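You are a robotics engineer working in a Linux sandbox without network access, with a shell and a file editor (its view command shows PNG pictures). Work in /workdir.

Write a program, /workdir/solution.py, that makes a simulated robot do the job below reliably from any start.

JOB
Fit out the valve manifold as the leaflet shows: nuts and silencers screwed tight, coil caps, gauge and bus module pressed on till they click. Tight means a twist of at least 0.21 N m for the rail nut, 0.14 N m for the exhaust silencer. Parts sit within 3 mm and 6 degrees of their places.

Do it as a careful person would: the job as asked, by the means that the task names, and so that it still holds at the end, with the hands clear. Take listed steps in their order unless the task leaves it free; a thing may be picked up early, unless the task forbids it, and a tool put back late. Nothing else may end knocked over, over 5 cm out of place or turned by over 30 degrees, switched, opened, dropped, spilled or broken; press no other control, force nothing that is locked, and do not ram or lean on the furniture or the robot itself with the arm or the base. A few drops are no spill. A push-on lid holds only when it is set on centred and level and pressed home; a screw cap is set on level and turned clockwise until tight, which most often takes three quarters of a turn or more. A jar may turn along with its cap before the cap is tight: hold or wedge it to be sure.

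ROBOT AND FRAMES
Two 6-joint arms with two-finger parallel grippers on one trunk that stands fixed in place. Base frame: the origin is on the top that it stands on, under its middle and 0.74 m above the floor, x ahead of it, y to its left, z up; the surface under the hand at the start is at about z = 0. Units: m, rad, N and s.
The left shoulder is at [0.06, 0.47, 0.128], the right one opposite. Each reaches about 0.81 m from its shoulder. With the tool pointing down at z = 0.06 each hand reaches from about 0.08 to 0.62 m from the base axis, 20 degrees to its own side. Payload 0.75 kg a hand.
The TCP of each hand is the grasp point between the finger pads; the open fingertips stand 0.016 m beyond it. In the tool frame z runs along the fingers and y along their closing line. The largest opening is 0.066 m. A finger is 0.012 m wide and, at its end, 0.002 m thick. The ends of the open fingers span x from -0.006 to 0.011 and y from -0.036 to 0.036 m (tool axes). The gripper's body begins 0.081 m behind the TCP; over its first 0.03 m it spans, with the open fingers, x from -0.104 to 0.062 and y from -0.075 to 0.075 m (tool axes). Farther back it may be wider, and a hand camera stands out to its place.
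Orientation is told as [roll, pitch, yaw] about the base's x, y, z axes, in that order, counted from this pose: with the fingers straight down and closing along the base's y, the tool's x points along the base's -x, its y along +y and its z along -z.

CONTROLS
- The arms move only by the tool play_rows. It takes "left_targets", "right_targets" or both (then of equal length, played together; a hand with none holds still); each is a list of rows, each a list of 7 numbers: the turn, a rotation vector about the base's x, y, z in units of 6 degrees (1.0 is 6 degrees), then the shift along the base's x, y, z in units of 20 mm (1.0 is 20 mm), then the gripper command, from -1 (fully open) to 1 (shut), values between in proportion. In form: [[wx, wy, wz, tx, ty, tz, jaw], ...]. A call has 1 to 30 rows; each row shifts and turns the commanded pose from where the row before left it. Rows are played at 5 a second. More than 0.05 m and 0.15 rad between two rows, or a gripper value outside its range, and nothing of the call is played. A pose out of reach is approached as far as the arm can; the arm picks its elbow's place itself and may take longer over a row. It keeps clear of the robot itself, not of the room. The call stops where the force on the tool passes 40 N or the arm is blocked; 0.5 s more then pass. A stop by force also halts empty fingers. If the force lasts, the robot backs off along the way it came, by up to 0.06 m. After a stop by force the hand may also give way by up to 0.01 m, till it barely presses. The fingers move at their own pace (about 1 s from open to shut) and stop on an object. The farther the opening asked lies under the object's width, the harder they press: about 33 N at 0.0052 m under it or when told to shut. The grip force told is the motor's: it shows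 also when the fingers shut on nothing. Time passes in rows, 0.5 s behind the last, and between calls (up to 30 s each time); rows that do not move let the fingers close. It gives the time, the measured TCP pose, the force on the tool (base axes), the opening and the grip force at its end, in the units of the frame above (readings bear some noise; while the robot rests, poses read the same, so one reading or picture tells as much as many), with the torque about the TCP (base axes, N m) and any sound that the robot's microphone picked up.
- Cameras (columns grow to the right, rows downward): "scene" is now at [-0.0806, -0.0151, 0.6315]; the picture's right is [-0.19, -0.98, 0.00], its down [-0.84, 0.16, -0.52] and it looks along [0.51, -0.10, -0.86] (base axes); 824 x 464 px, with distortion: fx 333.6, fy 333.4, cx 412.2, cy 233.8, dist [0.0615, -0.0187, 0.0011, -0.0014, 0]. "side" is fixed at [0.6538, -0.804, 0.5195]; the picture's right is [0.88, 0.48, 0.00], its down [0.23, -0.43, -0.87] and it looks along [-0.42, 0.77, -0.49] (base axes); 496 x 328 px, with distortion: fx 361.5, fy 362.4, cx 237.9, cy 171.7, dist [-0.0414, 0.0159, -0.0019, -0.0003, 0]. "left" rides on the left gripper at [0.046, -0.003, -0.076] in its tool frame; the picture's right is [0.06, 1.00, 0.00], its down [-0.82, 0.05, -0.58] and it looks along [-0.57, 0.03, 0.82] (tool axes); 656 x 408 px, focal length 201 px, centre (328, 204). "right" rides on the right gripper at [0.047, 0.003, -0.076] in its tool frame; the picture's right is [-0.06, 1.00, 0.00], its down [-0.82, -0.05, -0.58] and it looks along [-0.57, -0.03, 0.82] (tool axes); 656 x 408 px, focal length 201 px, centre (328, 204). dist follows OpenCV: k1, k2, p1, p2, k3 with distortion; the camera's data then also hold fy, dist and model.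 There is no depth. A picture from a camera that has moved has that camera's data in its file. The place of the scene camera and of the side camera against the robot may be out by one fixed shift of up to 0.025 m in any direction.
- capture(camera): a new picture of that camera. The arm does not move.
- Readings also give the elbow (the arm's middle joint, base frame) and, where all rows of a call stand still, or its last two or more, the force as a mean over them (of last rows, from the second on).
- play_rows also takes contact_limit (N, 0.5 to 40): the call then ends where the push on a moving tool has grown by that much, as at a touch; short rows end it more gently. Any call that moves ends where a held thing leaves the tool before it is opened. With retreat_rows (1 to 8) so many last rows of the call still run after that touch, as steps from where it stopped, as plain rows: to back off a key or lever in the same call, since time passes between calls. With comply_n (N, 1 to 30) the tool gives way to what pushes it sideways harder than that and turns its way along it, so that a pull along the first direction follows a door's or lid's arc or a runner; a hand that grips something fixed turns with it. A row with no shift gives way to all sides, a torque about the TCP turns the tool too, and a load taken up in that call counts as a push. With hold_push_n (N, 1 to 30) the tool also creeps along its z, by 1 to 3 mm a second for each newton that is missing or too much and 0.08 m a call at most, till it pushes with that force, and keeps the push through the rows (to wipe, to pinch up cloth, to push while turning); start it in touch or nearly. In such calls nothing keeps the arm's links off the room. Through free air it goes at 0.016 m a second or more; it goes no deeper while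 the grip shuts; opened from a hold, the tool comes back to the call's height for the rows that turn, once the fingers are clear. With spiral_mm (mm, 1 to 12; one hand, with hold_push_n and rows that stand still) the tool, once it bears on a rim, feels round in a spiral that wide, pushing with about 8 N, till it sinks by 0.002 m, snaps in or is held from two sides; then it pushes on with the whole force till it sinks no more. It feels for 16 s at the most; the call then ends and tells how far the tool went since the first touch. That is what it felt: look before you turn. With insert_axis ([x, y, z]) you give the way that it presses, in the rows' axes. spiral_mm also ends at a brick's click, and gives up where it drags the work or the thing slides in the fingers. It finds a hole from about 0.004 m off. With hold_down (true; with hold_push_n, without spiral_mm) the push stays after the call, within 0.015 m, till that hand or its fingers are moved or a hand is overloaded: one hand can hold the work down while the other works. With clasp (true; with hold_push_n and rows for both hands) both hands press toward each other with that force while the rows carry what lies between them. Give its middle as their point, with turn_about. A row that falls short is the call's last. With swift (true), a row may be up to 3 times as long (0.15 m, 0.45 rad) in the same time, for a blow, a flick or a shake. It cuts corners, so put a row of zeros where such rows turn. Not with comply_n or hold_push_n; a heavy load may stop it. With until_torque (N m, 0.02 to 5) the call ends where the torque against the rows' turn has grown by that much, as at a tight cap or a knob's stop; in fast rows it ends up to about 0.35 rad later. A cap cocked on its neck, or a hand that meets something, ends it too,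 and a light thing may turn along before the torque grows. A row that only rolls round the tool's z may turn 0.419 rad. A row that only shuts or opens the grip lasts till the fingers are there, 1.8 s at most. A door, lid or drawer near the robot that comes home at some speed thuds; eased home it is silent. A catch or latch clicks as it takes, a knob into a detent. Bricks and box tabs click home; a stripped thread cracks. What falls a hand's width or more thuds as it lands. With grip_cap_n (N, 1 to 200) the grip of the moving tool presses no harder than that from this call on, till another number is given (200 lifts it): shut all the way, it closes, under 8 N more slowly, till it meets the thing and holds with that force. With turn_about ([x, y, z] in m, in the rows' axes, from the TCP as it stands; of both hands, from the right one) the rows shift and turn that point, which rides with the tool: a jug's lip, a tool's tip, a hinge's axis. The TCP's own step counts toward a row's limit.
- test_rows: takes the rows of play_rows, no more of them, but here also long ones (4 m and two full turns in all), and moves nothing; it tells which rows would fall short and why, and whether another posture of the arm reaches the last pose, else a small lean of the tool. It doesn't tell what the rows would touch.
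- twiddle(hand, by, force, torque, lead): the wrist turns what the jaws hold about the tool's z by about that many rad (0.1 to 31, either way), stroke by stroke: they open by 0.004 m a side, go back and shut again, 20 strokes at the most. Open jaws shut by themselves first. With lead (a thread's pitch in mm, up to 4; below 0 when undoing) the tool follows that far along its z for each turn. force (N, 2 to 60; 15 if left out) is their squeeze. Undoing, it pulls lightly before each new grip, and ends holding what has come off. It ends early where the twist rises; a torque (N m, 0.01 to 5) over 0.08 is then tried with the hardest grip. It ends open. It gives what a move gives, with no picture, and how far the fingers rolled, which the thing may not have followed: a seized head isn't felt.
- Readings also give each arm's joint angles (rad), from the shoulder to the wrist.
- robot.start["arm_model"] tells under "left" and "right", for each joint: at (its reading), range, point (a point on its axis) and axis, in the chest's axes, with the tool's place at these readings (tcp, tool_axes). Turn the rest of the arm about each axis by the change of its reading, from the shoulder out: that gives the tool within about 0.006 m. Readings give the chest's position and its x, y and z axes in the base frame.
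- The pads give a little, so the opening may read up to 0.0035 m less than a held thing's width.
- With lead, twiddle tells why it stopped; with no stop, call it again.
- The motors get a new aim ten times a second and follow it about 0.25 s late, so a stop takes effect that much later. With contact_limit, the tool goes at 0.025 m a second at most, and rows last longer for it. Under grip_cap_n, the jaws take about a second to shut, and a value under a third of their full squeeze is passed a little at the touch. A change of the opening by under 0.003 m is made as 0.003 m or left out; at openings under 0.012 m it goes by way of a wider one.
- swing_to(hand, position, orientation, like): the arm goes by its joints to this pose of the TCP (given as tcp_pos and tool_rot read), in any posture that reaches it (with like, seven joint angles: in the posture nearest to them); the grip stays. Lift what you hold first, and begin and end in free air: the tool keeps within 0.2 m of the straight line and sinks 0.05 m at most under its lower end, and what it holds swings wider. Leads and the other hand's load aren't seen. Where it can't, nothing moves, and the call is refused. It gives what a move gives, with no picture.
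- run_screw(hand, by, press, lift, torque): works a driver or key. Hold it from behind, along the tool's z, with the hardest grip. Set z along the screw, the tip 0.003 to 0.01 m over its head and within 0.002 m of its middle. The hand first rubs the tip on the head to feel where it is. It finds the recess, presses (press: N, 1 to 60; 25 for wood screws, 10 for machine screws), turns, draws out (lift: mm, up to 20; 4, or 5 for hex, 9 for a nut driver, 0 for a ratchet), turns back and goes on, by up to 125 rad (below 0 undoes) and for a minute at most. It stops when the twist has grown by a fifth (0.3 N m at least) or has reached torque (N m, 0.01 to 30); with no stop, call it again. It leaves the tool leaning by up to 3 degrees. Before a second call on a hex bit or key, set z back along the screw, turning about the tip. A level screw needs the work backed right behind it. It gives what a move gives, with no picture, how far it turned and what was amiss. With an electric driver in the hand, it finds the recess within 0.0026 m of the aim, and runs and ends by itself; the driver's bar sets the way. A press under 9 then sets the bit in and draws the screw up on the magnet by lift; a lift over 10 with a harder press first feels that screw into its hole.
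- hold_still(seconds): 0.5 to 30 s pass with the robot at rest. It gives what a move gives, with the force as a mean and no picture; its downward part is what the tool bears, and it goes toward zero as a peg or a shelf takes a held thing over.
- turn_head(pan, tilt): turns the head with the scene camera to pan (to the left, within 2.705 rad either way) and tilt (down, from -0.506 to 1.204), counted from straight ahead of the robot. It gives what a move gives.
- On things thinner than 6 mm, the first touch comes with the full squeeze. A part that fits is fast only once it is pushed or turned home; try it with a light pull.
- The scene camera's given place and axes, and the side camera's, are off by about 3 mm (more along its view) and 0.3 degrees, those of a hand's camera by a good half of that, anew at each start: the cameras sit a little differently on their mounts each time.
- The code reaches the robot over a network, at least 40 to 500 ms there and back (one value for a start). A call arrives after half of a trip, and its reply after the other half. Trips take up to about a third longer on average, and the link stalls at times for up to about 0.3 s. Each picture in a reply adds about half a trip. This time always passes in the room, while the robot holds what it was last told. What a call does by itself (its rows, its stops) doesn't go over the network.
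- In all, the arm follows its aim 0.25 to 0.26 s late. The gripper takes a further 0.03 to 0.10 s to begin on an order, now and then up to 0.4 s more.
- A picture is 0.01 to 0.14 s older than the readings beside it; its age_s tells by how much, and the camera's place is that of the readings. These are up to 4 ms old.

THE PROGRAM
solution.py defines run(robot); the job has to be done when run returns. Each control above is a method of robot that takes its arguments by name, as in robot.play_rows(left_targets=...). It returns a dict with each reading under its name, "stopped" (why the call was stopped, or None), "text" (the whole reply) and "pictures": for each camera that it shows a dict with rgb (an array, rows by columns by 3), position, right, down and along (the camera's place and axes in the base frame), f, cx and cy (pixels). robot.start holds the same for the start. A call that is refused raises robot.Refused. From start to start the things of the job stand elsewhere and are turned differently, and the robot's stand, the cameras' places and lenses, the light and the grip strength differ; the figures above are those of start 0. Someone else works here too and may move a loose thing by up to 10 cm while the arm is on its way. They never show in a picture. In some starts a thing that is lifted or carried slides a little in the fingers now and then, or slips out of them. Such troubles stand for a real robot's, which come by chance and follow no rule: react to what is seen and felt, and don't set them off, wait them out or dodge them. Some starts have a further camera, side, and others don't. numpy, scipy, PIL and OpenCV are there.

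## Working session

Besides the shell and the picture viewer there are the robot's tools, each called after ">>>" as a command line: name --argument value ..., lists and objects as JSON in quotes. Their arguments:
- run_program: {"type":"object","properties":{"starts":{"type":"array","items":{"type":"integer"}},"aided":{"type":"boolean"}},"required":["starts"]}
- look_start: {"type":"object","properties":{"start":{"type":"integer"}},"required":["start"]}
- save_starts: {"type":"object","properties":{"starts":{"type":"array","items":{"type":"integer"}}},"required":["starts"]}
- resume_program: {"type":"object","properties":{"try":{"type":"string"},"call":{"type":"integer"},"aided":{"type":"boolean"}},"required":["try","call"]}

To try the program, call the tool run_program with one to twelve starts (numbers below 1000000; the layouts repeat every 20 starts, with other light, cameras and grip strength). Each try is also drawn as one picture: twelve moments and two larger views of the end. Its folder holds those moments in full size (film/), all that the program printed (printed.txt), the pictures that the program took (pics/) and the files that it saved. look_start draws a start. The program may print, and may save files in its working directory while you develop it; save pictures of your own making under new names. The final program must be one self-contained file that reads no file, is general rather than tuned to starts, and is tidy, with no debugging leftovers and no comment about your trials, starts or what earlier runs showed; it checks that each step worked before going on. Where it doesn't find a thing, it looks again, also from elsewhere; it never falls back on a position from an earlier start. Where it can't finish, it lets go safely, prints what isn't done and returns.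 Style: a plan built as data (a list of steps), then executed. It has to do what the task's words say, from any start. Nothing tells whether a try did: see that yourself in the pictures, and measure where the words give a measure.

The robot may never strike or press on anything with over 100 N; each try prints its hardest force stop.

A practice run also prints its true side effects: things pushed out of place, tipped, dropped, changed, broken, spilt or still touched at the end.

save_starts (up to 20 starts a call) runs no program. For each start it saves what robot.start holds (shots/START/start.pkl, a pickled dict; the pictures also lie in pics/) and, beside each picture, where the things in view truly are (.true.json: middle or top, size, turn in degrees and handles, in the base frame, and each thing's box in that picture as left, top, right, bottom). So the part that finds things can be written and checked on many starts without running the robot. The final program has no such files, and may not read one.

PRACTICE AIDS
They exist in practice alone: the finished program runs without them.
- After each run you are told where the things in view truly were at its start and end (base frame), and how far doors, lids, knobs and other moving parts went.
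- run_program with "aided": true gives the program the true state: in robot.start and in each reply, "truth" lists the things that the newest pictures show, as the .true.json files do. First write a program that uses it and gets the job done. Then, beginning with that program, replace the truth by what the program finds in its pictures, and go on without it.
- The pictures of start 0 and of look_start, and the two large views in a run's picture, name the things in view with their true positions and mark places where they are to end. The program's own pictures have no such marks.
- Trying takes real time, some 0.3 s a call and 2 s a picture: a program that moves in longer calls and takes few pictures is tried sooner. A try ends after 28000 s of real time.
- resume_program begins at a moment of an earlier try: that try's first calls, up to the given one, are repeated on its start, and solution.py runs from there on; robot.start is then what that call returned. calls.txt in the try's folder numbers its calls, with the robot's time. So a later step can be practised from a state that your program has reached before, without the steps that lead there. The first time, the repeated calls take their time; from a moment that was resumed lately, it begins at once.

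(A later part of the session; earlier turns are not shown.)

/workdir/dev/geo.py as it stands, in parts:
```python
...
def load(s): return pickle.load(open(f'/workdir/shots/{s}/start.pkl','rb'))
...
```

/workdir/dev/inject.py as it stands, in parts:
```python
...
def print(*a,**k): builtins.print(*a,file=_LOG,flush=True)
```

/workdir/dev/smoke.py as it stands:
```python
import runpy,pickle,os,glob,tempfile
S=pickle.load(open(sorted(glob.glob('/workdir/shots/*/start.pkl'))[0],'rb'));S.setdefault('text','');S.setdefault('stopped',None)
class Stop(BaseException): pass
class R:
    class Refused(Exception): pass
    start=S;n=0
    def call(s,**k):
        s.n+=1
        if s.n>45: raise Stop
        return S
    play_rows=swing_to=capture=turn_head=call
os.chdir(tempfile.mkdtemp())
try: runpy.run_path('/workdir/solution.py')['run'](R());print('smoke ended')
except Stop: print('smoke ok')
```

>>> run_program --starts '[285,288,289,290,291,292,293,294,295,296,297,299]' --aided true

```text
start 285: the program ran to its end; ended at 1568 s after 1338 calls; force stops 0; side effects: none; picture: runs/039_start285/film.png
truly, at the start (base frame, m): blue valve middle [0.34, 0.506, 0.019], turned 72.0 degrees; green valve middle [0.447, 0.318, 0.019], turned -45.0 degrees; blue valve middle [0.328, 0.57, 0.019], turned -154.0 degrees; blanking plate middle [0.446, 0.212, 0.017], turned 44.0 degrees; green valve middle [0.153, 0.157, 0.019], turned -60.0 degrees; blue valve middle [0.161, 0.295, 0.019], turned 98.0 degrees; clamp rail middle [0.448, 0.021, 0.006], turned -95.0 degrees; coil cap middle [0.246, -0.182, 0.013], turned -108.0 degrees; coil cap middle [0.396, -0.204, 0.013], turned -10.0 degrees; coil cap middle [0.16, -0.215, 0.013], turned 96.0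 degrees; coil cap middle [0.219, -0.258, 0.013], turned 39.0 degrees; coil cap middle [0.28, -0.223, 0.013], turned -9.0 degrees; rail nut middle [0.427, 0.384, 0.008], turned -77.0 degrees; rail nut middle [0.362, 0.435, 0.008], turned 79.0 degrees; exhaust silencer middle [0.124, 0.004, 0.024], turned 136.0 degrees; exhaust silencer middle [0.385, -0.069, 0.024], turned 145.0 degrees
truly, at the end (base frame, m): blue valve middle [0.265, 0.117, 0.047], turned -90.0 degrees; green valve middle [0.265, 0.151, 0.047], turned -90.0 degrees; blue valve middle [0.265, 0.185, 0.047], turned -90.0 degrees; blanking plate middle [0.265, 0.083, 0.045], turned -90.0 degrees; green valve middle [0.265, 0.049, 0.047], turned -90.0 degrees; blue valve middle [0.265, 0.015, 0.047], turned -90.0 degrees; clamp rail middle [0.252, 0.1, 0.068], turned -90.0 degrees; coil cap middle [0.28, 0.185, 0.071], turned -90.0 degrees; coil cap middle [0.28, 0.117, 0.071], turned -90.0 degrees; coil cap middle [0.28, 0.151, 0.071], turned 0.0 degrees; coil cap middle [0.28, 0.015, 0.071], turned 90.0 degrees; coil cap middle [0.28, 0.049, 0.071], turned 90.0 degrees; rail nut middle [0.252, 0.222, 0.082], turned -56.0 degrees; rail nut middle [0.252, -0.022, 0.082], turned -12.0 degrees; exhaust silencer middle [0.327, 0.055, 0.043], turned 24.0 degrees; exhaust silencer middle [0.327, -0.01, 0.043], turned -164.0 degrees
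The manifold is fitted out.

start 288: the program ran to its end; ended at 2022 s after 1429 calls; force stops 0; side effects: none; picture: runs/039_start288/film.png
truly, at the start (base frame, m): blue valve middle [0.343, 0.364, 0.019], turned -36.0 degrees; green valve middle [0.097, 0.315, 0.019], turned 142.0 degrees; blue valve middle [0.101, 0.091, 0.019], turned 174.0 degrees; blanking plate middle [0.093, 0.22, 0.017], turned 146.0 degrees; green valve middle [0.189, 0.042, 0.019], turned -25.0 degrees; blue valve middle [0.268, 0.191, 0.019], turned -173.0 degrees; clamp rail middle [0.515, -0.041, 0.006], turned 84.0 degrees; coil cap middle [0.184, -0.536, 0.013], turned 10.0 degrees; coil cap middle [0.436, -0.348, 0.013], turned 148.0 degrees; coil cap middle [0.306, -0.312, 0.013], turned 58.0 degrees; coil cap middle [0.191, -0.094, 0.013], turned -40.0 degrees; coil cap middle [0.318, -0.385, 0.013], turned -17.0 degrees; rail nut middle [0.433, -0.006, 0.008], turned 53.0 degrees; rail nut middle [0.517, 0.193, 0.008], turned 9.0 degrees; exhaust silencer middle [0.364, -0.602, 0.024], turned -4.0 degrees; exhaust silencer middle [0.219, -0.361, 0.024], turned -139.0 degrees
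truly, at the end (base frame, m): blue valve middle [0.315, -0.015, 0.047], turned -90.0 degrees; green valve middle [0.315, -0.151, 0.047], turned -90.0 degrees; blue valve middle [0.315, -0.083, 0.047], turned -90.0 degrees; blanking plate middle [0.315, -0.117, 0.045], turned -91.0 degrees; green valve middle [0.315, -0.049, 0.047], turned -90.0 degrees; blue valve middle [0.315, -0.185, 0.047], turned -90.0 degrees; clamp rail middle [0.302, -0.099, 0.068], turned 90.0 degrees; coil cap middle [0.33, -0.185, 0.071], turned 0.0 degrees; coil cap middle [0.33, -0.151, 0.071], turned 0.0 degrees; coil cap middle [0.33, -0.083, 0.071], turned 90.0 degrees; coil cap middle [0.33, -0.015, 0.071], turned 180.0 degrees; coil cap middle [0.33, -0.049, 0.071], turned 90.0 degrees; rail nut middle [0.302, -0.222, 0.082], turned 42.0 degrees; rail nut middle [0.302, 0.022, 0.082], turned -71.0 degrees; exhaust silencer middle [0.377, -0.145, 0.043], turned -2.0 degrees; exhaust silencer middle [0.377, -0.21, 0.043], turned -120.0 degrees
set on green valve (station 5): the green valve is not where it was
set on exhaust silencer (exhaust 1): the exhaust silencer does not sit right on exhaust 1
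The manifold is fitted out.

start 289: the program ran to its end; ended at 1321 s after 1152 calls; force stops 0; side effects: none; picture: runs/039_start289/film.png
truly, at the start (base frame, m): blue valve middle [0.588, 0.506, 0.019], turned 161.0 degrees; green valve middle [0.339, 0.313, 0.019], turned -34.0 degrees; blue valve middle [0.225, 0.539, 0.019], turned -67.0 degrees; blanking plate middle [0.489, 0.499, 0.017], turned -157.0 degrees; green valve middle [0.274, 0.314, 0.019], turned -104.0 degrees; blue valve middle [0.386, 0.421, 0.019], turned 11.0 degrees; clamp rail middle [0.49, -0.121, 0.006], turned 69.0 degrees; coil cap middle [0.437, 0.058, 0.013], turned 63.0 degrees; coil cap middle [0.235, -0.108, 0.013], turned 161.0 degrees; coil cap middle [0.18, -0.092, 0.013], turned -139.0 degrees; coil cap middle [0.324, -0.238, 0.013], turned 91.0 degrees; coil cap middle [0.079, -0.159, 0.013], turned 155.0 degrees; rail nut middle [0.45, 0.308, 0.008], turned -23.0 degrees; rail nut middle [0.146, 0.236, 0.008], turned -161.0 degrees; exhaust silencer middle [0.461, 0.187, 0.024], turned -116.0 degrees; exhaust silencer middle [0.32, -0.085, 0.024], turned 0.0 degrees
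truly, at the end (base frame, m): blue valve middle [0.315, 0.117, 0.047], turned -90.0 degrees; green valve middle [0.315, 0.049, 0.047], turned -90.0 degrees; blue valve middle [0.315, 0.015, 0.047], turned -90.0 degrees; blanking plate middle [0.315, 0.083, 0.045], turned -90.0 degrees; green valve middle [0.315, 0.151, 0.047], turned -90.0 degrees; blue valve middle [0.315, 0.185, 0.047], turned -90.0 degrees; clamp rail middle [0.302, 0.101, 0.068], turned 90.0 degrees; coil cap middle [0.33, 0.151, 0.071], turned 0.0 degrees; coil cap middle [0.33, 0.117, 0.071], turned 179.0 degrees; coil cap middle [0.33, 0.185, 0.071], turned 90.0 degrees; coil cap middle [0.33, 0.049, 0.071], turned -180.0 degrees; coil cap middle [0.33, 0.015, 0.071], turned 90.0 degrees; rail nut middle [0.302, 0.222, 0.082], turned -85.0 degrees; rail nut middle [0.302, -0.022, 0.082], turned 91.0 degrees; exhaust silencer middle [0.377, 0.055, 0.043], turned 150.0 degrees; exhaust silencer middle [0.377, -0.01, 0.043], turned 48.0 degrees
The manifold is fitted out.

start 290: the program ran to its end; ended at 1417 s after 1221 calls; force stops 0; side effects: none; picture: runs/039_start290/film.png
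truly, at the start (base frame, m): blue valve middle [0.163, 0.316, 0.019], turned 118.0 degrees; green valve middle [0.326, 0.318, 0.019], turned 153.0 degrees; blue valve middle [0.198, 0.184, 0.019], turned -59.0 degrees; blanking plate middle [0.386, 0.245, 0.017], turned -20.0 degrees; green valve middle [0.122, 0.066, 0.019], turned 10.0 degrees; blue valve middle [0.407, 0.313, 0.019], turned -91.0 degrees; clamp rail middle [0.422, 0.045, 0.006], turned -85.0 degrees; coil cap middle [0.38, -0.126, 0.013], turned -98.0 degrees; coil cap middle [0.118, -0.281, 0.013], turned 29.0 degrees; coil cap middle [0.418, -0.204, 0.013], turned 79.0 degrees; coil cap middle [0.216, -0.24, 0.013], turned 65.0 degrees; coil cap middle [0.185, -0.173, 0.013], turned 149.0 degrees; rail nut middle [0.137, -0.004, 0.008], turned -59.0 degrees; rail nut middle [0.123, 0.258, 0.008], turned 78.0 degrees; exhaust silencer middle [0.447, -0.151, 0.024], turned 158.0 degrees; exhaust silencer middle [0.142, -0.124, 0.024], turned -92.0 degrees
truly, at the end (base frame, m): blue valve middle [0.265, -0.085, 0.047], turned -90.0 degrees; green valve middle [0.265, -0.051, 0.047], turned -90.0 degrees; blue valve middle [0.265, 0.017, 0.047], turned -91.0 degrees; blanking plate middle [0.265, -0.017, 0.045], turned -90.0 degrees; green valve middle [0.265, 0.051, 0.047], turned -90.0 degrees; blue valve middle [0.265, 0.085, 0.047], turned -90.0 degrees; clamp rail middle [0.252, 0.0, 0.068], turned -90.0 degrees; coil cap middle [0.28, -0.051, 0.071], turned -90.0 degrees; coil cap middle [0.28, -0.085, 0.071], turned 0.0 degrees; coil cap middle [0.28, 0.085, 0.071], turned -180.0 degrees; coil cap middle [0.28, 0.051, 0.071], turned 90.0 degrees; coil cap middle [0.28, 0.017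, 0.071], turned 179.0 degrees; rail nut middle [0.252, 0.122, 0.082], turned -54.0 degrees; rail nut middle [0.252, -0.122, 0.082], turned 97.0 degrees; exhaust silencer middle [0.327, -0.045, 0.043], turned -144.0 degrees; exhaust silencer middle [0.327, -0.11, 0.043], turned 160.0 degrees
The manifold is fitted out.

start 291: the program ran to its end; ended at 1485 s after 1574 calls; force stops 0; side effects: none; picture: runs/039_start291/film.png
truly, at the start (base frame, m): blue valve middle [0.165, 0.192, 0.019], turned 126.0 degrees; green valve middle [0.214, -0.036, 0.019], turned 151.0 degrees; blue valve middle [0.261, 0.14, 0.019], turned 50.0 degrees; blanking plate middle [0.433, 0.219, 0.017], turned -9.0 degrees; green valve middle [0.199, 0.302, 0.019], turned -59.0 degrees; blue valve middle [0.175, 0.1, 0.019], turned -130.0 degrees; clamp rail middle [0.47, -0.227, 0.006], turned -82.0 degrees; coil cap middle [0.571, -0.323, 0.013], turned -161.0 degrees; coil cap middle [0.241, -0.108, 0.013], turned -118.0 degrees; coil cap middle [0.29, -0.357, 0.013], turned -26.0 degrees; coil cap middle [0.024, -0.299, 0.013], turned -96.0 degrees; coil cap middle [0.292, -0.452, 0.013], turned -38.0 degrees; rail nut middle [0.316, 0.202, 0.008], turned 29.0 degrees; rail nut middle [0.571, 0.251, 0.008], turned 59.0 degrees; exhaust silencer middle [0.464, -0.464, 0.024], turned 65.0 degrees; exhaust silencer middle [0.228, -0.402, 0.024], turned -126.0 degrees
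truly, at the end (base frame, m): blue valve middle [0.315, -0.185, 0.047], turned -90.0 degrees; green valve middle [0.315, -0.049, 0.047], turned -90.0 degrees; blue valve middle [0.315, -0.015, 0.047], turned -89.0 degrees; blanking plate middle [0.315, -0.117, 0.045], turned -90.0 degrees; green valve middle [0.315, -0.151, 0.047], turned -90.0 degrees; blue valve middle [0.315, -0.083, 0.047], turned -90.0 degrees; clamp rail middle [0.302, -0.099, 0.068], turned -90.0 degrees; coil cap middle [0.33, -0.083, 0.071], turned -90.0 degrees; coil cap middle [0.33, -0.185, 0.071], turned -90.0 degrees; coil cap middle [0.33, -0.015, 0.071], turned 0.0 degrees; coil cap middle [0.33, -0.151, 0.071], turned -180.0 degrees; coil cap middle [0.33, -0.049, 0.071], turned 90.0 degrees; rail nut middle [0.302, 0.022, 0.082], turned -39.0 degrees; rail nut middle [0.302, -0.222, 0.082], turned -144.0 degrees; exhaust silencer middle [0.377, -0.145, 0.043], turned 109.0 degrees; exhaust silencer middle [0.377, -0.21, 0.043], turned -104.0 degrees
set on blanking plate (station 4): the blanking plate is not where it was
The manifold is fitted out.

start 292: the program ran to its end; ended at 1286 s after 1129 calls; force stops 0; side effects: none; picture: runs/039_start292/film.png
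truly, at the start (base frame, m): blue valve middle [0.354, 0.221, 0.019], turned 18.0 degrees; green valve middle [0.419, 0.256, 0.019], turned 101.0 degrees; blue valve middle [0.267, 0.314, 0.019], turned 175.0 degrees; blanking plate middle [0.177, 0.102, 0.017], turned 163.0 degrees; green valve middle [0.496, 0.387, 0.019], turned -82.0 degrees; blue valve middle [0.392, 0.327, 0.019], turned -95.0 degrees; clamp rail middle [0.466, 0.029, 0.006], turned -72.0 degrees; coil cap middle [0.408, -0.224, 0.013], turned 155.0 degrees; coil cap middle [0.089, -0.178, 0.013], turned 2.0 degrees; coil cap middle [0.234, -0.283, 0.013], turned -62.0 degrees; coil cap middle [0.484, -0.156, 0.013], turned -39.0 degrees; coil cap middle [0.108, -0.133, 0.013], turned 53.0 degrees; rail nut middle [0.04, 0.212, 0.008], turned 86.0 degrees; rail nut middle [0.554, 0.252, 0.008], turned -135.0 degrees; exhaust silencer middle [0.205, -0.144, 0.024], turned 118.0 degrees; exhaust silencer middle [0.02, -0.271, 0.024], turned -129.0 degrees
truly, at the end (base frame, m): blue valve middle [0.265, 0.017, 0.047], turned -90.0 degrees; green valve middle [0.265, -0.051, 0.047], turned -90.0 degrees; blue valve middle [0.265, -0.085, 0.047], turned -90.0 degrees; blanking plate middle [0.265, -0.017, 0.045], turned -90.0 degrees; green valve middle [0.265, 0.051, 0.047], turned -90.0 degrees; blue valve middle [0.265, 0.085, 0.047], turned -90.0 degrees; clamp rail middle [0.252, 0.0, 0.068], turned -90.0 degrees; coil cap middle [0.28, 0.051, 0.071], turned -90.0 degrees; coil cap middle [0.28, 0.017, 0.071], turned -1.0 degrees; coil cap middle [0.28, -0.051, 0.071], turned 180.0 degrees; coil cap middle [0.28, -0.085, 0.071], turned -90.0 degrees; coil cap middle [0.28, 0.085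, 0.071], turned 0.0 degrees; rail nut middle [0.252, 0.122, 0.082], turned 93.0 degrees; rail nut middle [0.252, -0.122, 0.082], turned -120.0 degrees; exhaust silencer middle [0.327, -0.045, 0.043], turned 150.0 degrees; exhaust silencer middle [0.327, -0.11, 0.043], turned 144.0 degrees
set on blue valve (station 6): the blue valve is not where it was
The manifold is fitted out.

start 293: the program ran to its end; ended at 1446 s after 1985 calls; force stops 0; side effects: none; picture: runs/039_start293/film.png
truly, at the start (base frame, m): blue valve middle [0.096, 0.037, 0.019], turned 124.0 degrees; green valve middle [0.165, 0.213, 0.019], turned 122.0 degrees; blue valve middle [0.301, 0.278, 0.019], turned 138.0 degrees; blanking plate middle [0.246, 0.434, 0.017], turned -108.0 degrees; green valve middle [0.34, 0.37, 0.019], turned 1.0 degrees; blue valve middle [0.164, 0.292, 0.019], turned -55.0 degrees; clamp rail middle [0.439, -0.065, 0.006], turned -81.0 degrees; coil cap middle [0.456, -0.35, 0.013], turned -103.0 degrees; coil cap middle [0.239, -0.261, 0.013], turned -171.0 degrees; coil cap middle [0.167, -0.375, 0.013], turned 55.0 degrees; coil cap middle [0.158, -0.163, 0.013], turned 79.0 degrees; coil cap middle [0.42, -0.246, 0.013], turned -76.0 degrees; rail nut middle [0.34, 0.191, 0.008], turned 48.0 degrees; rail nut middle [0.208, 0.353, 0.008], turned -99.0 degrees; exhaust silencer middle [0.1, -0.186, 0.024], turned -19.0 degrees; exhaust silencer middle [0.197, 0.007, 0.024], turned -81.0 degrees
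truly, at the end (base frame, m): blue valve middle [0.265, 0.017, 0.047], turned -90.0 degrees; green valve middle [0.265, -0.051, 0.047], turned -90.0 degrees; blue valve middle [0.265, 0.085, 0.047], turned -90.0 degrees; blanking plate middle [0.265, -0.017, 0.045], turned -90.0 degrees; green valve middle [0.265, 0.051, 0.047], turned -90.0 degrees; blue valve middle [0.265, -0.085, 0.047], turned -90.0 degrees; clamp rail middle [0.252, 0.0, 0.068], turned -90.0 degrees; coil cap middle [0.28, 0.085, 0.071], turned 91.0 degrees; coil cap middle [0.28, -0.051, 0.071], turned 90.0 degrees; coil cap middle [0.28, -0.085, 0.071], turned 0.0 degrees; coil cap middle [0.28, 0.017, 0.071], turned 90.0 degrees; coil cap middle [0.28, 0.051, 0.071], turned -90.0 degrees; rail nut middle [0.252, 0.122, 0.082], turned 18.0 degrees; rail nut middle [0.252, -0.122, 0.082], turned -61.0 degrees; exhaust silencer middle [0.327, -0.045, 0.043], turned 20.0 degrees; exhaust silencer middle [0.327, -0.11, 0.043], turned -47.0 degrees
set on blue valve (station 3): the blue valve is not where it was
The manifold is fitted out.

start 294: the program ran to its end; ended at 1299 s after 1343 calls; force stops 0; side effects: none; picture: runs/039_start294/film.png
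truly, at the start (base frame, m): blue valve middle [0.174, 0.137, 0.019], turned -147.0 degrees; green valve middle [0.461, 0.264, 0.019], turned 164.0 degrees; blue valve middle [0.252, 0.418, 0.019], turned 154.0 degrees; blanking plate middle [0.402, 0.384, 0.017], turned -14.0 degrees; green valve middle [0.574, 0.326, 0.019], turned 83.0 degrees; blue valve middle [0.309, 0.226, 0.019], turned 103.0 degrees; clamp rail middle [0.452, 0.036, 0.006], turned -103.0 degrees; coil cap middle [0.504, -0.142, 0.013], turned -135.0 degrees; coil cap middle [0.482, -0.318, 0.013], turned -171.0 degrees; coil cap middle [0.454, -0.174, 0.013], turned -82.0 degrees; coil cap middle [0.475, -0.393, 0.013], turned -16.0 degrees; coil cap middle [0.361, -0.357, 0.013], turned 31.0 degrees; rail nut middle [0.465, 0.365, 0.008], turned 26.0 degrees; rail nut middle [0.235, 0.244, 0.008], turned 45.0 degrees; exhaust silencer middle [0.263, -0.21, 0.024], turned 33.0 degrees; exhaust silencer middle [0.117, -0.156, 0.024], turned 169.0 degrees
truly, at the end (base frame, m): blue valve middle [0.315, 0.085, 0.047], turned -90.0 degrees; green valve middle [0.315, 0.051, 0.047], turned -91.0 degrees; blue valve middle [0.315, -0.085, 0.047], turned -90.0 degrees; blanking plate middle [0.315, -0.017, 0.045], turned -90.0 degrees; green valve middle [0.315, -0.051, 0.047], turned -90.0 degrees; blue valve middle [0.315, 0.017, 0.047], turned -90.0 degrees; clamp rail middle [0.302, 0.0, 0.068], turned -90.0 degrees; coil cap middle [0.33, 0.085, 0.071], turned -90.0 degrees; coil cap middle [0.33, 0.051, 0.071], turned -90.0 degrees; coil cap middle [0.33, 0.017, 0.071], turned 179.0 degrees; coil cap middle [0.33, -0.051, 0.071], turned 0.0 degrees; coil cap middle [0.33, -0.085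, 0.071], turned 90.0 degrees; rail nut middle [0.302, -0.122, 0.082], turned -61.0 degrees; rail nut middle [0.302, 0.122, 0.082], turned 31.0 degrees; exhaust silencer middle [0.377, -0.045, 0.043], turned 96.0 degrees; exhaust silencer middle [0.377, -0.11, 0.043], turned 32.0 degrees
set on blanking plate (station 4): the blanking plate is not where it was
The manifold is fitted out.

start 295: the program ran to its end; ended at 2000 s after 1835 calls; force stops 1, the hardest at 40 N; side effects: none; picture: runs/039_start295/film.png
truly, at the start (base frame, m): blue valve middle [0.629, 0.102, 0.019], turned -131.0 degrees; green valve middle [0.212, 0.373, 0.019], turned -41.0 degrees; blue valve middle [0.37, 0.15, 0.019], turned -86.0 degrees; blanking plate middle [0.458, 0.194, 0.017], turned 110.0 degrees; green valve middle [0.219, 0.287, 0.019], turned -64.0 degrees; blue valve middle [0.241, 0.206, 0.019], turned -36.0 degrees; clamp rail middle [0.447, -0.411, 0.006], turned 81.0 degrees; coil cap middle [0.297, -0.44, 0.013], turned 36.0 degrees; coil cap middle [0.248, -0.284, 0.013], turned -116.0 degrees; coil cap middle [0.209, -0.451, 0.013], turned 53.0 degrees; coil cap middle [0.238, -0.157, 0.013], turned 65.0 degrees; coil cap middle [0.254, -0.362, 0.013], turned -79.0 degrees; rail nut middle [0.245, 0.051, 0.008], turned -60.0 degrees; rail nut middle [0.428, 0.043, 0.008], turned -31.0 degrees; exhaust silencer middle [0.351, -0.47, 0.024], turned 95.0 degrees; exhaust silencer middle [0.191, -0.129, 0.024], turned 130.0 degrees
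truly, at the end (base frame, m): blue valve middle [0.315, -0.185, 0.047], turned -90.0 degrees; green valve middle [0.315, -0.049, 0.047], turned -91.0 degrees; blue valve middle [0.315, -0.083, 0.047], turned -90.0 degrees; blanking plate middle [0.315, -0.117, 0.045], turned -90.0 degrees; green valve middle [0.315, -0.151, 0.047], turned -90.0 degrees; blue valve middle [0.315, -0.015, 0.047], turned -90.0 degrees; clamp rail middle [0.302, -0.099, 0.068], turned 90.0 degrees; coil cap middle [0.33, -0.049, 0.071], turned 90.0 degrees; coil cap middle [0.33, -0.015, 0.071], turned 90.0 degrees; coil cap middle [0.33, -0.185, 0.071], turned 90.0 degrees; coil cap middle [0.33, -0.151, 0.071], turned -90.0 degrees; coil cap middle [0.33, -0.083, 0.071], turned -90.0 degrees; rail nut middle [0.302, 0.022, 0.082], turned -140.0 degrees; rail nut middle [0.302, -0.222, 0.082], turned -136.0 degrees; exhaust silencer middle [0.377, -0.145, 0.043], turned 118.0 degrees; exhaust silencer middle [0.377, -0.21, 0.043], turned 3.0 degrees
set on green valve (station 2): the green valve slipped out of the fingers
The manifold is fitted out.

start 296: the program ran to its end; ended at 1235 s after 1142 calls; force stops 0; side effects: none; picture: runs/039_start296/film.png
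truly, at the start (base frame, m): blue valve middle [0.424, 0.279, 0.019], turned -53.0 degrees; green valve middle [0.242, 0.472, 0.019], turned 156.0 degrees; blue valve middle [0.283, 0.331, 0.019], turned -12.0 degrees; blanking plate middle [0.146, 0.219, 0.017], turned -10.0 degrees; green valve middle [0.345, 0.331, 0.019], turned 115.0 degrees; blue valve middle [0.428, 0.37, 0.019], turned 167.0 degrees; clamp rail middle [0.418, -0.005, 0.006], turned -93.0 degrees; coil cap middle [0.344, -0.231, 0.013], turned -130.0 degrees; coil cap middle [0.35, -0.058, 0.013], turned -116.0 degrees; coil cap middle [0.215, -0.315, 0.013], turned -174.0 degrees; coil cap middle [0.089, 0.138, 0.013], turned 92.0 degrees; coil cap middle [0.127, 0.001, 0.013], turned -139.0 degrees; rail nut middle [0.082, 0.259, 0.008], turned 59.0 degrees; rail nut middle [0.181, 0.354, 0.008], turned 37.0 degrees; exhaust silencer middle [0.235, -0.237, 0.024], turned 87.0 degrees; exhaust silencer middle [0.061, -0.32, 0.024], turned -47.0 degrees
truly, at the end (base frame, m): blue valve middle [0.215, 0.135, 0.047], turned -90.0 degrees; green valve middle [0.215, -0.001, 0.047], turned -90.0 degrees; blue valve middle [0.215, 0.067, 0.047], turned -90.0 degrees; blanking plate middle [0.215, 0.033, 0.045], turned -91.0 degrees; green valve middle [0.215, 0.101, 0.047], turned -90.0 degrees; blue valve middle [0.215, -0.035, 0.047], turned -90.0 degrees; clamp rail middle [0.202, 0.05, 0.068], turned -90.0 degrees; coil cap middle [0.23, -0.035, 0.071], turned 0.0 degrees; coil cap middle [0.23, 0.067, 0.071], turned -90.0 degrees; coil cap middle [0.23, -0.001, 0.071], turned 180.0 degrees; coil cap middle [0.23, 0.135, 0.071], turned 90.0 degrees; coil cap middle [0.23, 0.101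, 0.071], turned 180.0 degrees; rail nut middle [0.202, 0.172, 0.082], turned -14.0 degrees; rail nut middle [0.202, -0.072, 0.082], turned 165.0 degrees; exhaust silencer middle [0.277, 0.005, 0.043], turned 143.0 degrees; exhaust silencer middle [0.277, -0.06, 0.043], turned -77.0 degrees
set on blanking plate (station 4): the blanking plate is not where it was
The manifold is fitted out.

start 297: the program ran to its end; ended at 1539 s after 1334 calls; force stops 0; side effects: none; picture: runs/039_start297/film.png
truly, at the start (base frame, m): blue valve middle [0.135, 0.213, 0.019], turned 175.0 degrees; green valve middle [0.205, 0.209, 0.019], turned -146.0 degrees; blue valve middle [0.252, 0.309, 0.019], turned -19.0 degrees; blanking plate middle [0.448, -0.068, 0.017], turned -10.0 degrees; green valve middle [0.414, 0.413, 0.019], turned 155.0 degrees; blue valve middle [0.196, 0.124, 0.019], turned 99.0 degrees; clamp rail middle [0.385, 0.155, 0.006], turned 90.0 degrees; coil cap middle [0.125, -0.212, 0.013], turned 120.0 degrees; coil cap middle [0.204, -0.173, 0.013], turned 60.0 degrees; coil cap middle [0.251, -0.451, 0.013], turned -176.0 degrees; coil cap middle [0.187, -0.405, 0.013], turned 178.0 degrees; coil cap middle [0.288, -0.355, 0.013], turned 17.0 degrees; rail nut middle [0.148, -0.018, 0.008], turned 154.0 degrees; rail nut middle [0.585, 0.242, 0.008], turned 176.0 degrees; exhaust silencer middle [0.308, -0.281, 0.024], turned -113.0 degrees; exhaust silencer middle [0.45, -0.164, 0.024], turned 41.0 degrees
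truly, at the end (base frame, m): blue valve middle [0.265, 0.035, 0.047], turned -90.0 degrees; green valve middle [0.265, 0.001, 0.047], turned -90.0 degrees; blue valve middle [0.265, -0.033, 0.047], turned -90.0 degrees; blanking plate middle [0.265, -0.067, 0.045], turned -90.0 degrees; green valve middle [0.265, -0.101, 0.047], turned -90.0 degrees; blue valve middle [0.265, -0.135, 0.047], turned -90.0 degrees; clamp rail middle [0.252, -0.05, 0.068], turned 90.0 degrees; coil cap middle [0.28, 0.035, 0.071], turned 90.0 degrees; coil cap middle [0.28, -0.135, 0.071], turned -91.0 degrees; coil cap middle [0.28, -0.033, 0.071], turned 180.0 degrees; coil cap middle [0.28, -0.101, 0.071], turned -180.0 degrees; coil cap middle [0.28, 0.001, 0.071], turned 90.0 degrees; rail nut middle [0.252, 0.072, 0.082], turned -180.0 degrees; rail nut middle [0.252, -0.172, 0.082], turned 122.0 degrees; exhaust silencer middle [0.327, -0.095, 0.043], turned -81.0 degrees; exhaust silencer middle [0.327, -0.16, 0.043], turned -105.0 degrees
set on green valve (station 2): the green valve is not where it was
press on coil cap (coil 6): the fingers missed the coil cap
The manifold is fitted out.

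start 299: the program ran to its end; ended at 1206 s after 1145 calls; force stops 0; side effects: none; picture: runs/039_start299/film.png
truly, at the start (base frame, m): blue valve middle [0.418, 0.295, 0.019], turned -14.0 degrees; green valve middle [0.358, 0.232, 0.019], turned -3.0 degrees; blue valve middle [0.057, 0.31, 0.019], turned 88.0 degrees; blanking plate middle [0.283, 0.218, 0.017], turned -139.0 degrees; green valve middle [0.533, 0.316, 0.019], turned 177.0 degrees; blue valve middle [0.328, 0.324, 0.019], turned 68.0 degrees; clamp rail middle [0.125, -0.007, 0.006], turned -88.0 degrees; coil cap middle [0.35, -0.117, 0.013], turned -174.0 degrees; coil cap middle [0.07, -0.308, 0.013], turned 34.0 degrees; coil cap middle [0.215, -0.196, 0.013], turned 25.0 degrees; coil cap middle [0.033, -0.103, 0.013], turned 82.0 degrees; coil cap middle [0.189, -0.303, 0.013], turned -53.0 degrees; rail nut middle [0.39, 0.023, 0.008], turned 67.0 degrees; rail nut middle [0.418, 0.427, 0.008], turned 149.0 degrees; exhaust silencer middle [0.395, -0.042, 0.024], turned 66.0 degrees; exhaust silencer middle [0.131, -0.323, 0.024], turned 114.0 degrees
truly, at the end (base frame, m): blue valve middle [0.215, 0.017, 0.047], turned -90.0 degrees; green valve middle [0.215, 0.051, 0.047], turned -90.0 degrees; blue valve middle [0.215, -0.085, 0.047], turned -90.0 degrees; blanking plate middle [0.215, -0.017, 0.045], turned -90.0 degrees; green valve middle [0.215, -0.051, 0.047], turned -90.0 degrees; blue valve middle [0.215, 0.085, 0.047], turned -90.0 degrees; clamp rail middle [0.202, 0.0, 0.068], turned -90.0 degrees; coil cap middle [0.23, 0.051, 0.071], turned 90.0 degrees; coil cap middle [0.23, -0.051, 0.071], turned -90.0 degrees; coil cap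 middle [0.23, 0.085, 0.071], turned 90.0 degrees; coil cap middle [0.23, -0.085, 0.071], turned -180.0 degrees; coil cap middle [0.23, 0.017, 0.071], turned 0.0 degrees; rail nut middle [0.202, -0.122, 0.082], turned 167.0 degrees; rail nut middle [0.202, 0.122, 0.082], turned 77.0 degrees; exhaust silencer middle [0.277, -0.045, 0.043], turned 30.0 degrees; exhaust silencer middle [0.277, -0.11, 0.043], turned 111.0 degrees
The manifold is fitted out.
```

```bash
cd /workdir; cp bak/final038.py solution.py; cat > dev/t125.py <<'E'
import pickle,glob,sys,collections,numpy as np
def moves(run):
    f=open(run+'/moves.pkl','rb')
    while True:
        try: yield pickle.load(f)
        except EOFError: return
for R in sys.argv[1:]:
    c=collections.defaultdict(list)
    for run in sorted(glob.glob(f'/workdir/runs/{R}_start*')):
        for m in moves(run):
            if 'spiral_mm' in m['opts']: c[m['load']].append('%s@%d'%(run[-3:],m['reply']['clock']))
    print(R,dict(c))
E
python dev/t125.py 034 036 039; grep -n "confirm exhaust 1" runs/039_start288/log.txt; n=$(grep -n "confirm exhaust 1 False" runs/039_start288/log.txt | cut -d: -f1); sed -n "$((n-36)),$((n+14))p" runs/039_start288/log.txt | cut -c1-190; echo; grep -n "pick miss\|miss" runs/039_start297/log.txt | tail -4 | cut -c1-200; cut -d' ' -f4- runs/039_start293/calls.txt | sort | uniq -c
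```

```text
034 {'coil cap': ['241@1278'], 'gauge': ['244@1547'], 'blue valve': ['250@268']}
036 {'clamp rail': ['266@399'], 'coil cap': ['269@1207', '269@1226', '269@1253', '273@1133'], 'blue valve': ['270@306']}
039 {'blanking plate': ['285@243'], 'coil cap': ['285@1381']}
1099:  confirm exhaust 1 False r[-4.8 -1.9 49.6] t[ 3.6 -3.2  3.5]
1107:  confirm exhaust 1 True r[ 0.4  0.6 -0. ] t[-0.5  0.1  3. ]
1263.3 r n0 [ 367.6 -600.9   38.3] F [ 3. -2.  8.] Mz 0.07 op 38.0/0
  pick miss [-0.5  0.4  0.2] cost 0.0
1265.0 r n1 [ 367.4 -601.    36.4] F [ 5. -1.  8.] Mz 0.05 op 20.5/33
1270.1 r n20 [ 375.1 -143.9  105. ] F [2. 3. 5.] Mz -0.01 op 20.5/33
1271.4 r n0 [ 375.9 -143.3   84.5] F [2. 3. 7.] Mz 0.00 op 20.5/33
  hand sup 0.87 ext 102 innov [-0.   0.1  0. ] [-0.4 -0.4 -1.5] sd [0.7 0.7 0.8]
  load sup 0.98>0.98 ext 78 change [-0.1 -1.  -0. ] [-0.2  0.  -1.6]
  pic 121 cpu 43
1273.8 r n0 [ 375.5 -143.7   76.6] F [-14. -13.  -3.] Mz 0.00 op 20.5/33
  hand sup 0.97 ext 73 innov [-0.   0.1  0.1] [ 0.6  0.4 -0.6] sd [0.7 0.6 0.8]
  load sup 0.97>0.97 ext 79 change [-0.1 -0.2 -0.1] [-0.   0.1 -0.2]
  pic 122 cpu 43
1276.0 r n0 [ 377.7 -143.2   73.3] F [-6. -6.  3.] Mz 0.01 op 20.5/33
  hand sup 0.97 ext 74 innov [0.  0.  0.1] [ 0.2  0.4 -0.9] sd [0.7 0.7 0.8]
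  load sup 0.96>0.96 ext 79 change [-0.1 -0.1 -0.1] [ 0.  0. -0.]
  pic 123 cpu 44
1278.1 r n0 [ 376.2 -142.9   68.1] F [2. 1. 5.] Mz 0.08 op 20.5/33
  hover r[ 0.2  0.1 -0.3] t[-0.3  0.2 12.2] slant 1
1279.5 r n2 [ 375.3 -143.1   64.1] F [-1. -0.  8.] Mz 0.02 op 20.5/33
   down r[-0.3  0.1  0.2] t[-0.8 -0.9  8.2] to 8.0
1280.9 r n2 [ 377.2 -142.2   62. ] F [4. 5. 8.] Mz 0.00 op 20.5/33
   down r[ 0.5 -0.   0. ] t[0.1 1.6 6.2] to 4.8
1282.4 r n2 [ 377.6 -141.9   58.7] F [ 5.  4. 10.] Mz 0.01 op 20.5/33
   down r[ 0.6 -0.  -0.2] t[0.1 2.1 2.9] to 1.7
  hand sup 0.92 ext 77 innov [ 0.  -0.1  0.1] [-0.2 -0.1 -0. ] sd [0.4 0.5 0.6]
  load sup 0.47>0.95 ext 71 change [-0.1  5.7 -0.3] [ 2.3 -0.1 -1.1]
  pic 124 cpu 44
  lowered exhaust silencer True r[-5.1  0.1  0.1] t[ 0.1 -0.2  4. ] ([0.378, -0.144, 0.047], 14.0, 6, [0.022, 0.072])
1285.0 r n0 [ 377.5 -142.    58.7] F [-4. -4. -5.] Mz -0.01 op 20.5/33
1286.8 r n1 [ 377.8 -142.3   58.6] F [4. 4. 2.] Mz 0.00 op 30.8/0
1288.2 r n2 [ 377.2 -142.6   77. ] F [-1.  0. -9.] Mz -0.04 op 30.8/0
1289.5 r n0 [ 377.5 -142.5  102.9] F [-1. -1. -9.] Mz -0.06 op 30.8/0
  hand sup 0.91 ext 143 innov [ 0.1 -0.1  0.1] [0.2 0.8 1.6] sd [0.9 1.  0.9]
  pic 125 cpu 44
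  locate exhaust silencer 0.40 r[-2.7  0.  -0.4] t[ 0.3 -1.4 -2.1] ([0.377, -0.145, 0.046], 14.0, 0, [0.023, 0.07])
  check exhaust silencer 0.85 d=0.14 [ 373.1 -146.8   21.9] moved [-3.2 -3.4 -0.4] lean 5
  confirm exhaust 1 False r[-4.8 -1.9 49.6] t[ 3.6 -3.2  3.5]
TROUBLE the exhaust silencer does not sit right on exhaust 1
===== set on exhaust silencer (exhaust 1)
1291.9 r n0 [ 381.3 -141.6  132.5] F [ -2.  -0. -10.] Mz -0.01 op 30.8/0
1293.7 r n1 [ 381.6 -141.8  134.5] F [ 2.  2. -6.] Mz -0.01 op 65.7/0
  hand sup 0.93 ext 182 innov [-0.  -0.2  0.1] [-0.2  0.1  0.5] sd [1.6 1.3 1. ]
  pic 126 cpu 45
  locate exhaust silencer 0.89 r[ 0.4  0.6 -0. ] t[-0.5  0.1 -0.7] ([0.377, -0.145, 0.046], 14.0, 0, [0.023, 0.07])
  confirm exhaust 1 True r[ 0.4  0.6 -0. ] t[-0.5  0.1  3. ]
===== tighten exhaust silencer (exhaust 1)
1300.4 r n22 [ 376.2 -144.5  121.5] F [ 1. -0. -4.] Mz -0.06 op 65.7/0
1301.6 r n0 [ 376.3 -143.1   96.3] F [2. 3. 6.] Mz -0.01 op 65.7/0
1303.2 r n1 [ 375.5 -143.3   93.7] F [2. 3. 6.] Mz 0.06 op 30.8/0
  hand sup 0.97 ext 168 innov [ 0.  -0.3  0.1] [-0.2 -0.1 -0.1] sd [1.8 0.9 0.6]
  pic 127 cpu 45

1608:  pick miss [-0.2 -0.6 -0.8] cost 1.9
1662:  pick miss [ 0.2 -0.2  6.4] cost 5.7
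1665:TROUBLE the fingers missed the coil cap
1681:  pick miss [ 0.6 -0.6 -0. ] cost 5.9
    180 capture
    532 play_rows
    361 swing_to
    912 test_rows
```

```bash
cd /workdir && cmp solution.py bak/final038.py && echo same && wc -l solution.py && OMP_NUM_THREADS=1 python dev/lint.py; OMP_NUM_THREADS=1 timeout 400 python dev/smoke.py 2>&1 | tail -15
```

```text
same
2521 solution.py
unused globals []
unknown attrs ['Refused', 'capture', 'equations', 'neighbors', 'play_rows', 'simplices', 'start', 'swing_to', 'test_rows']
unused attrs []
long lines []
smoke ok
```

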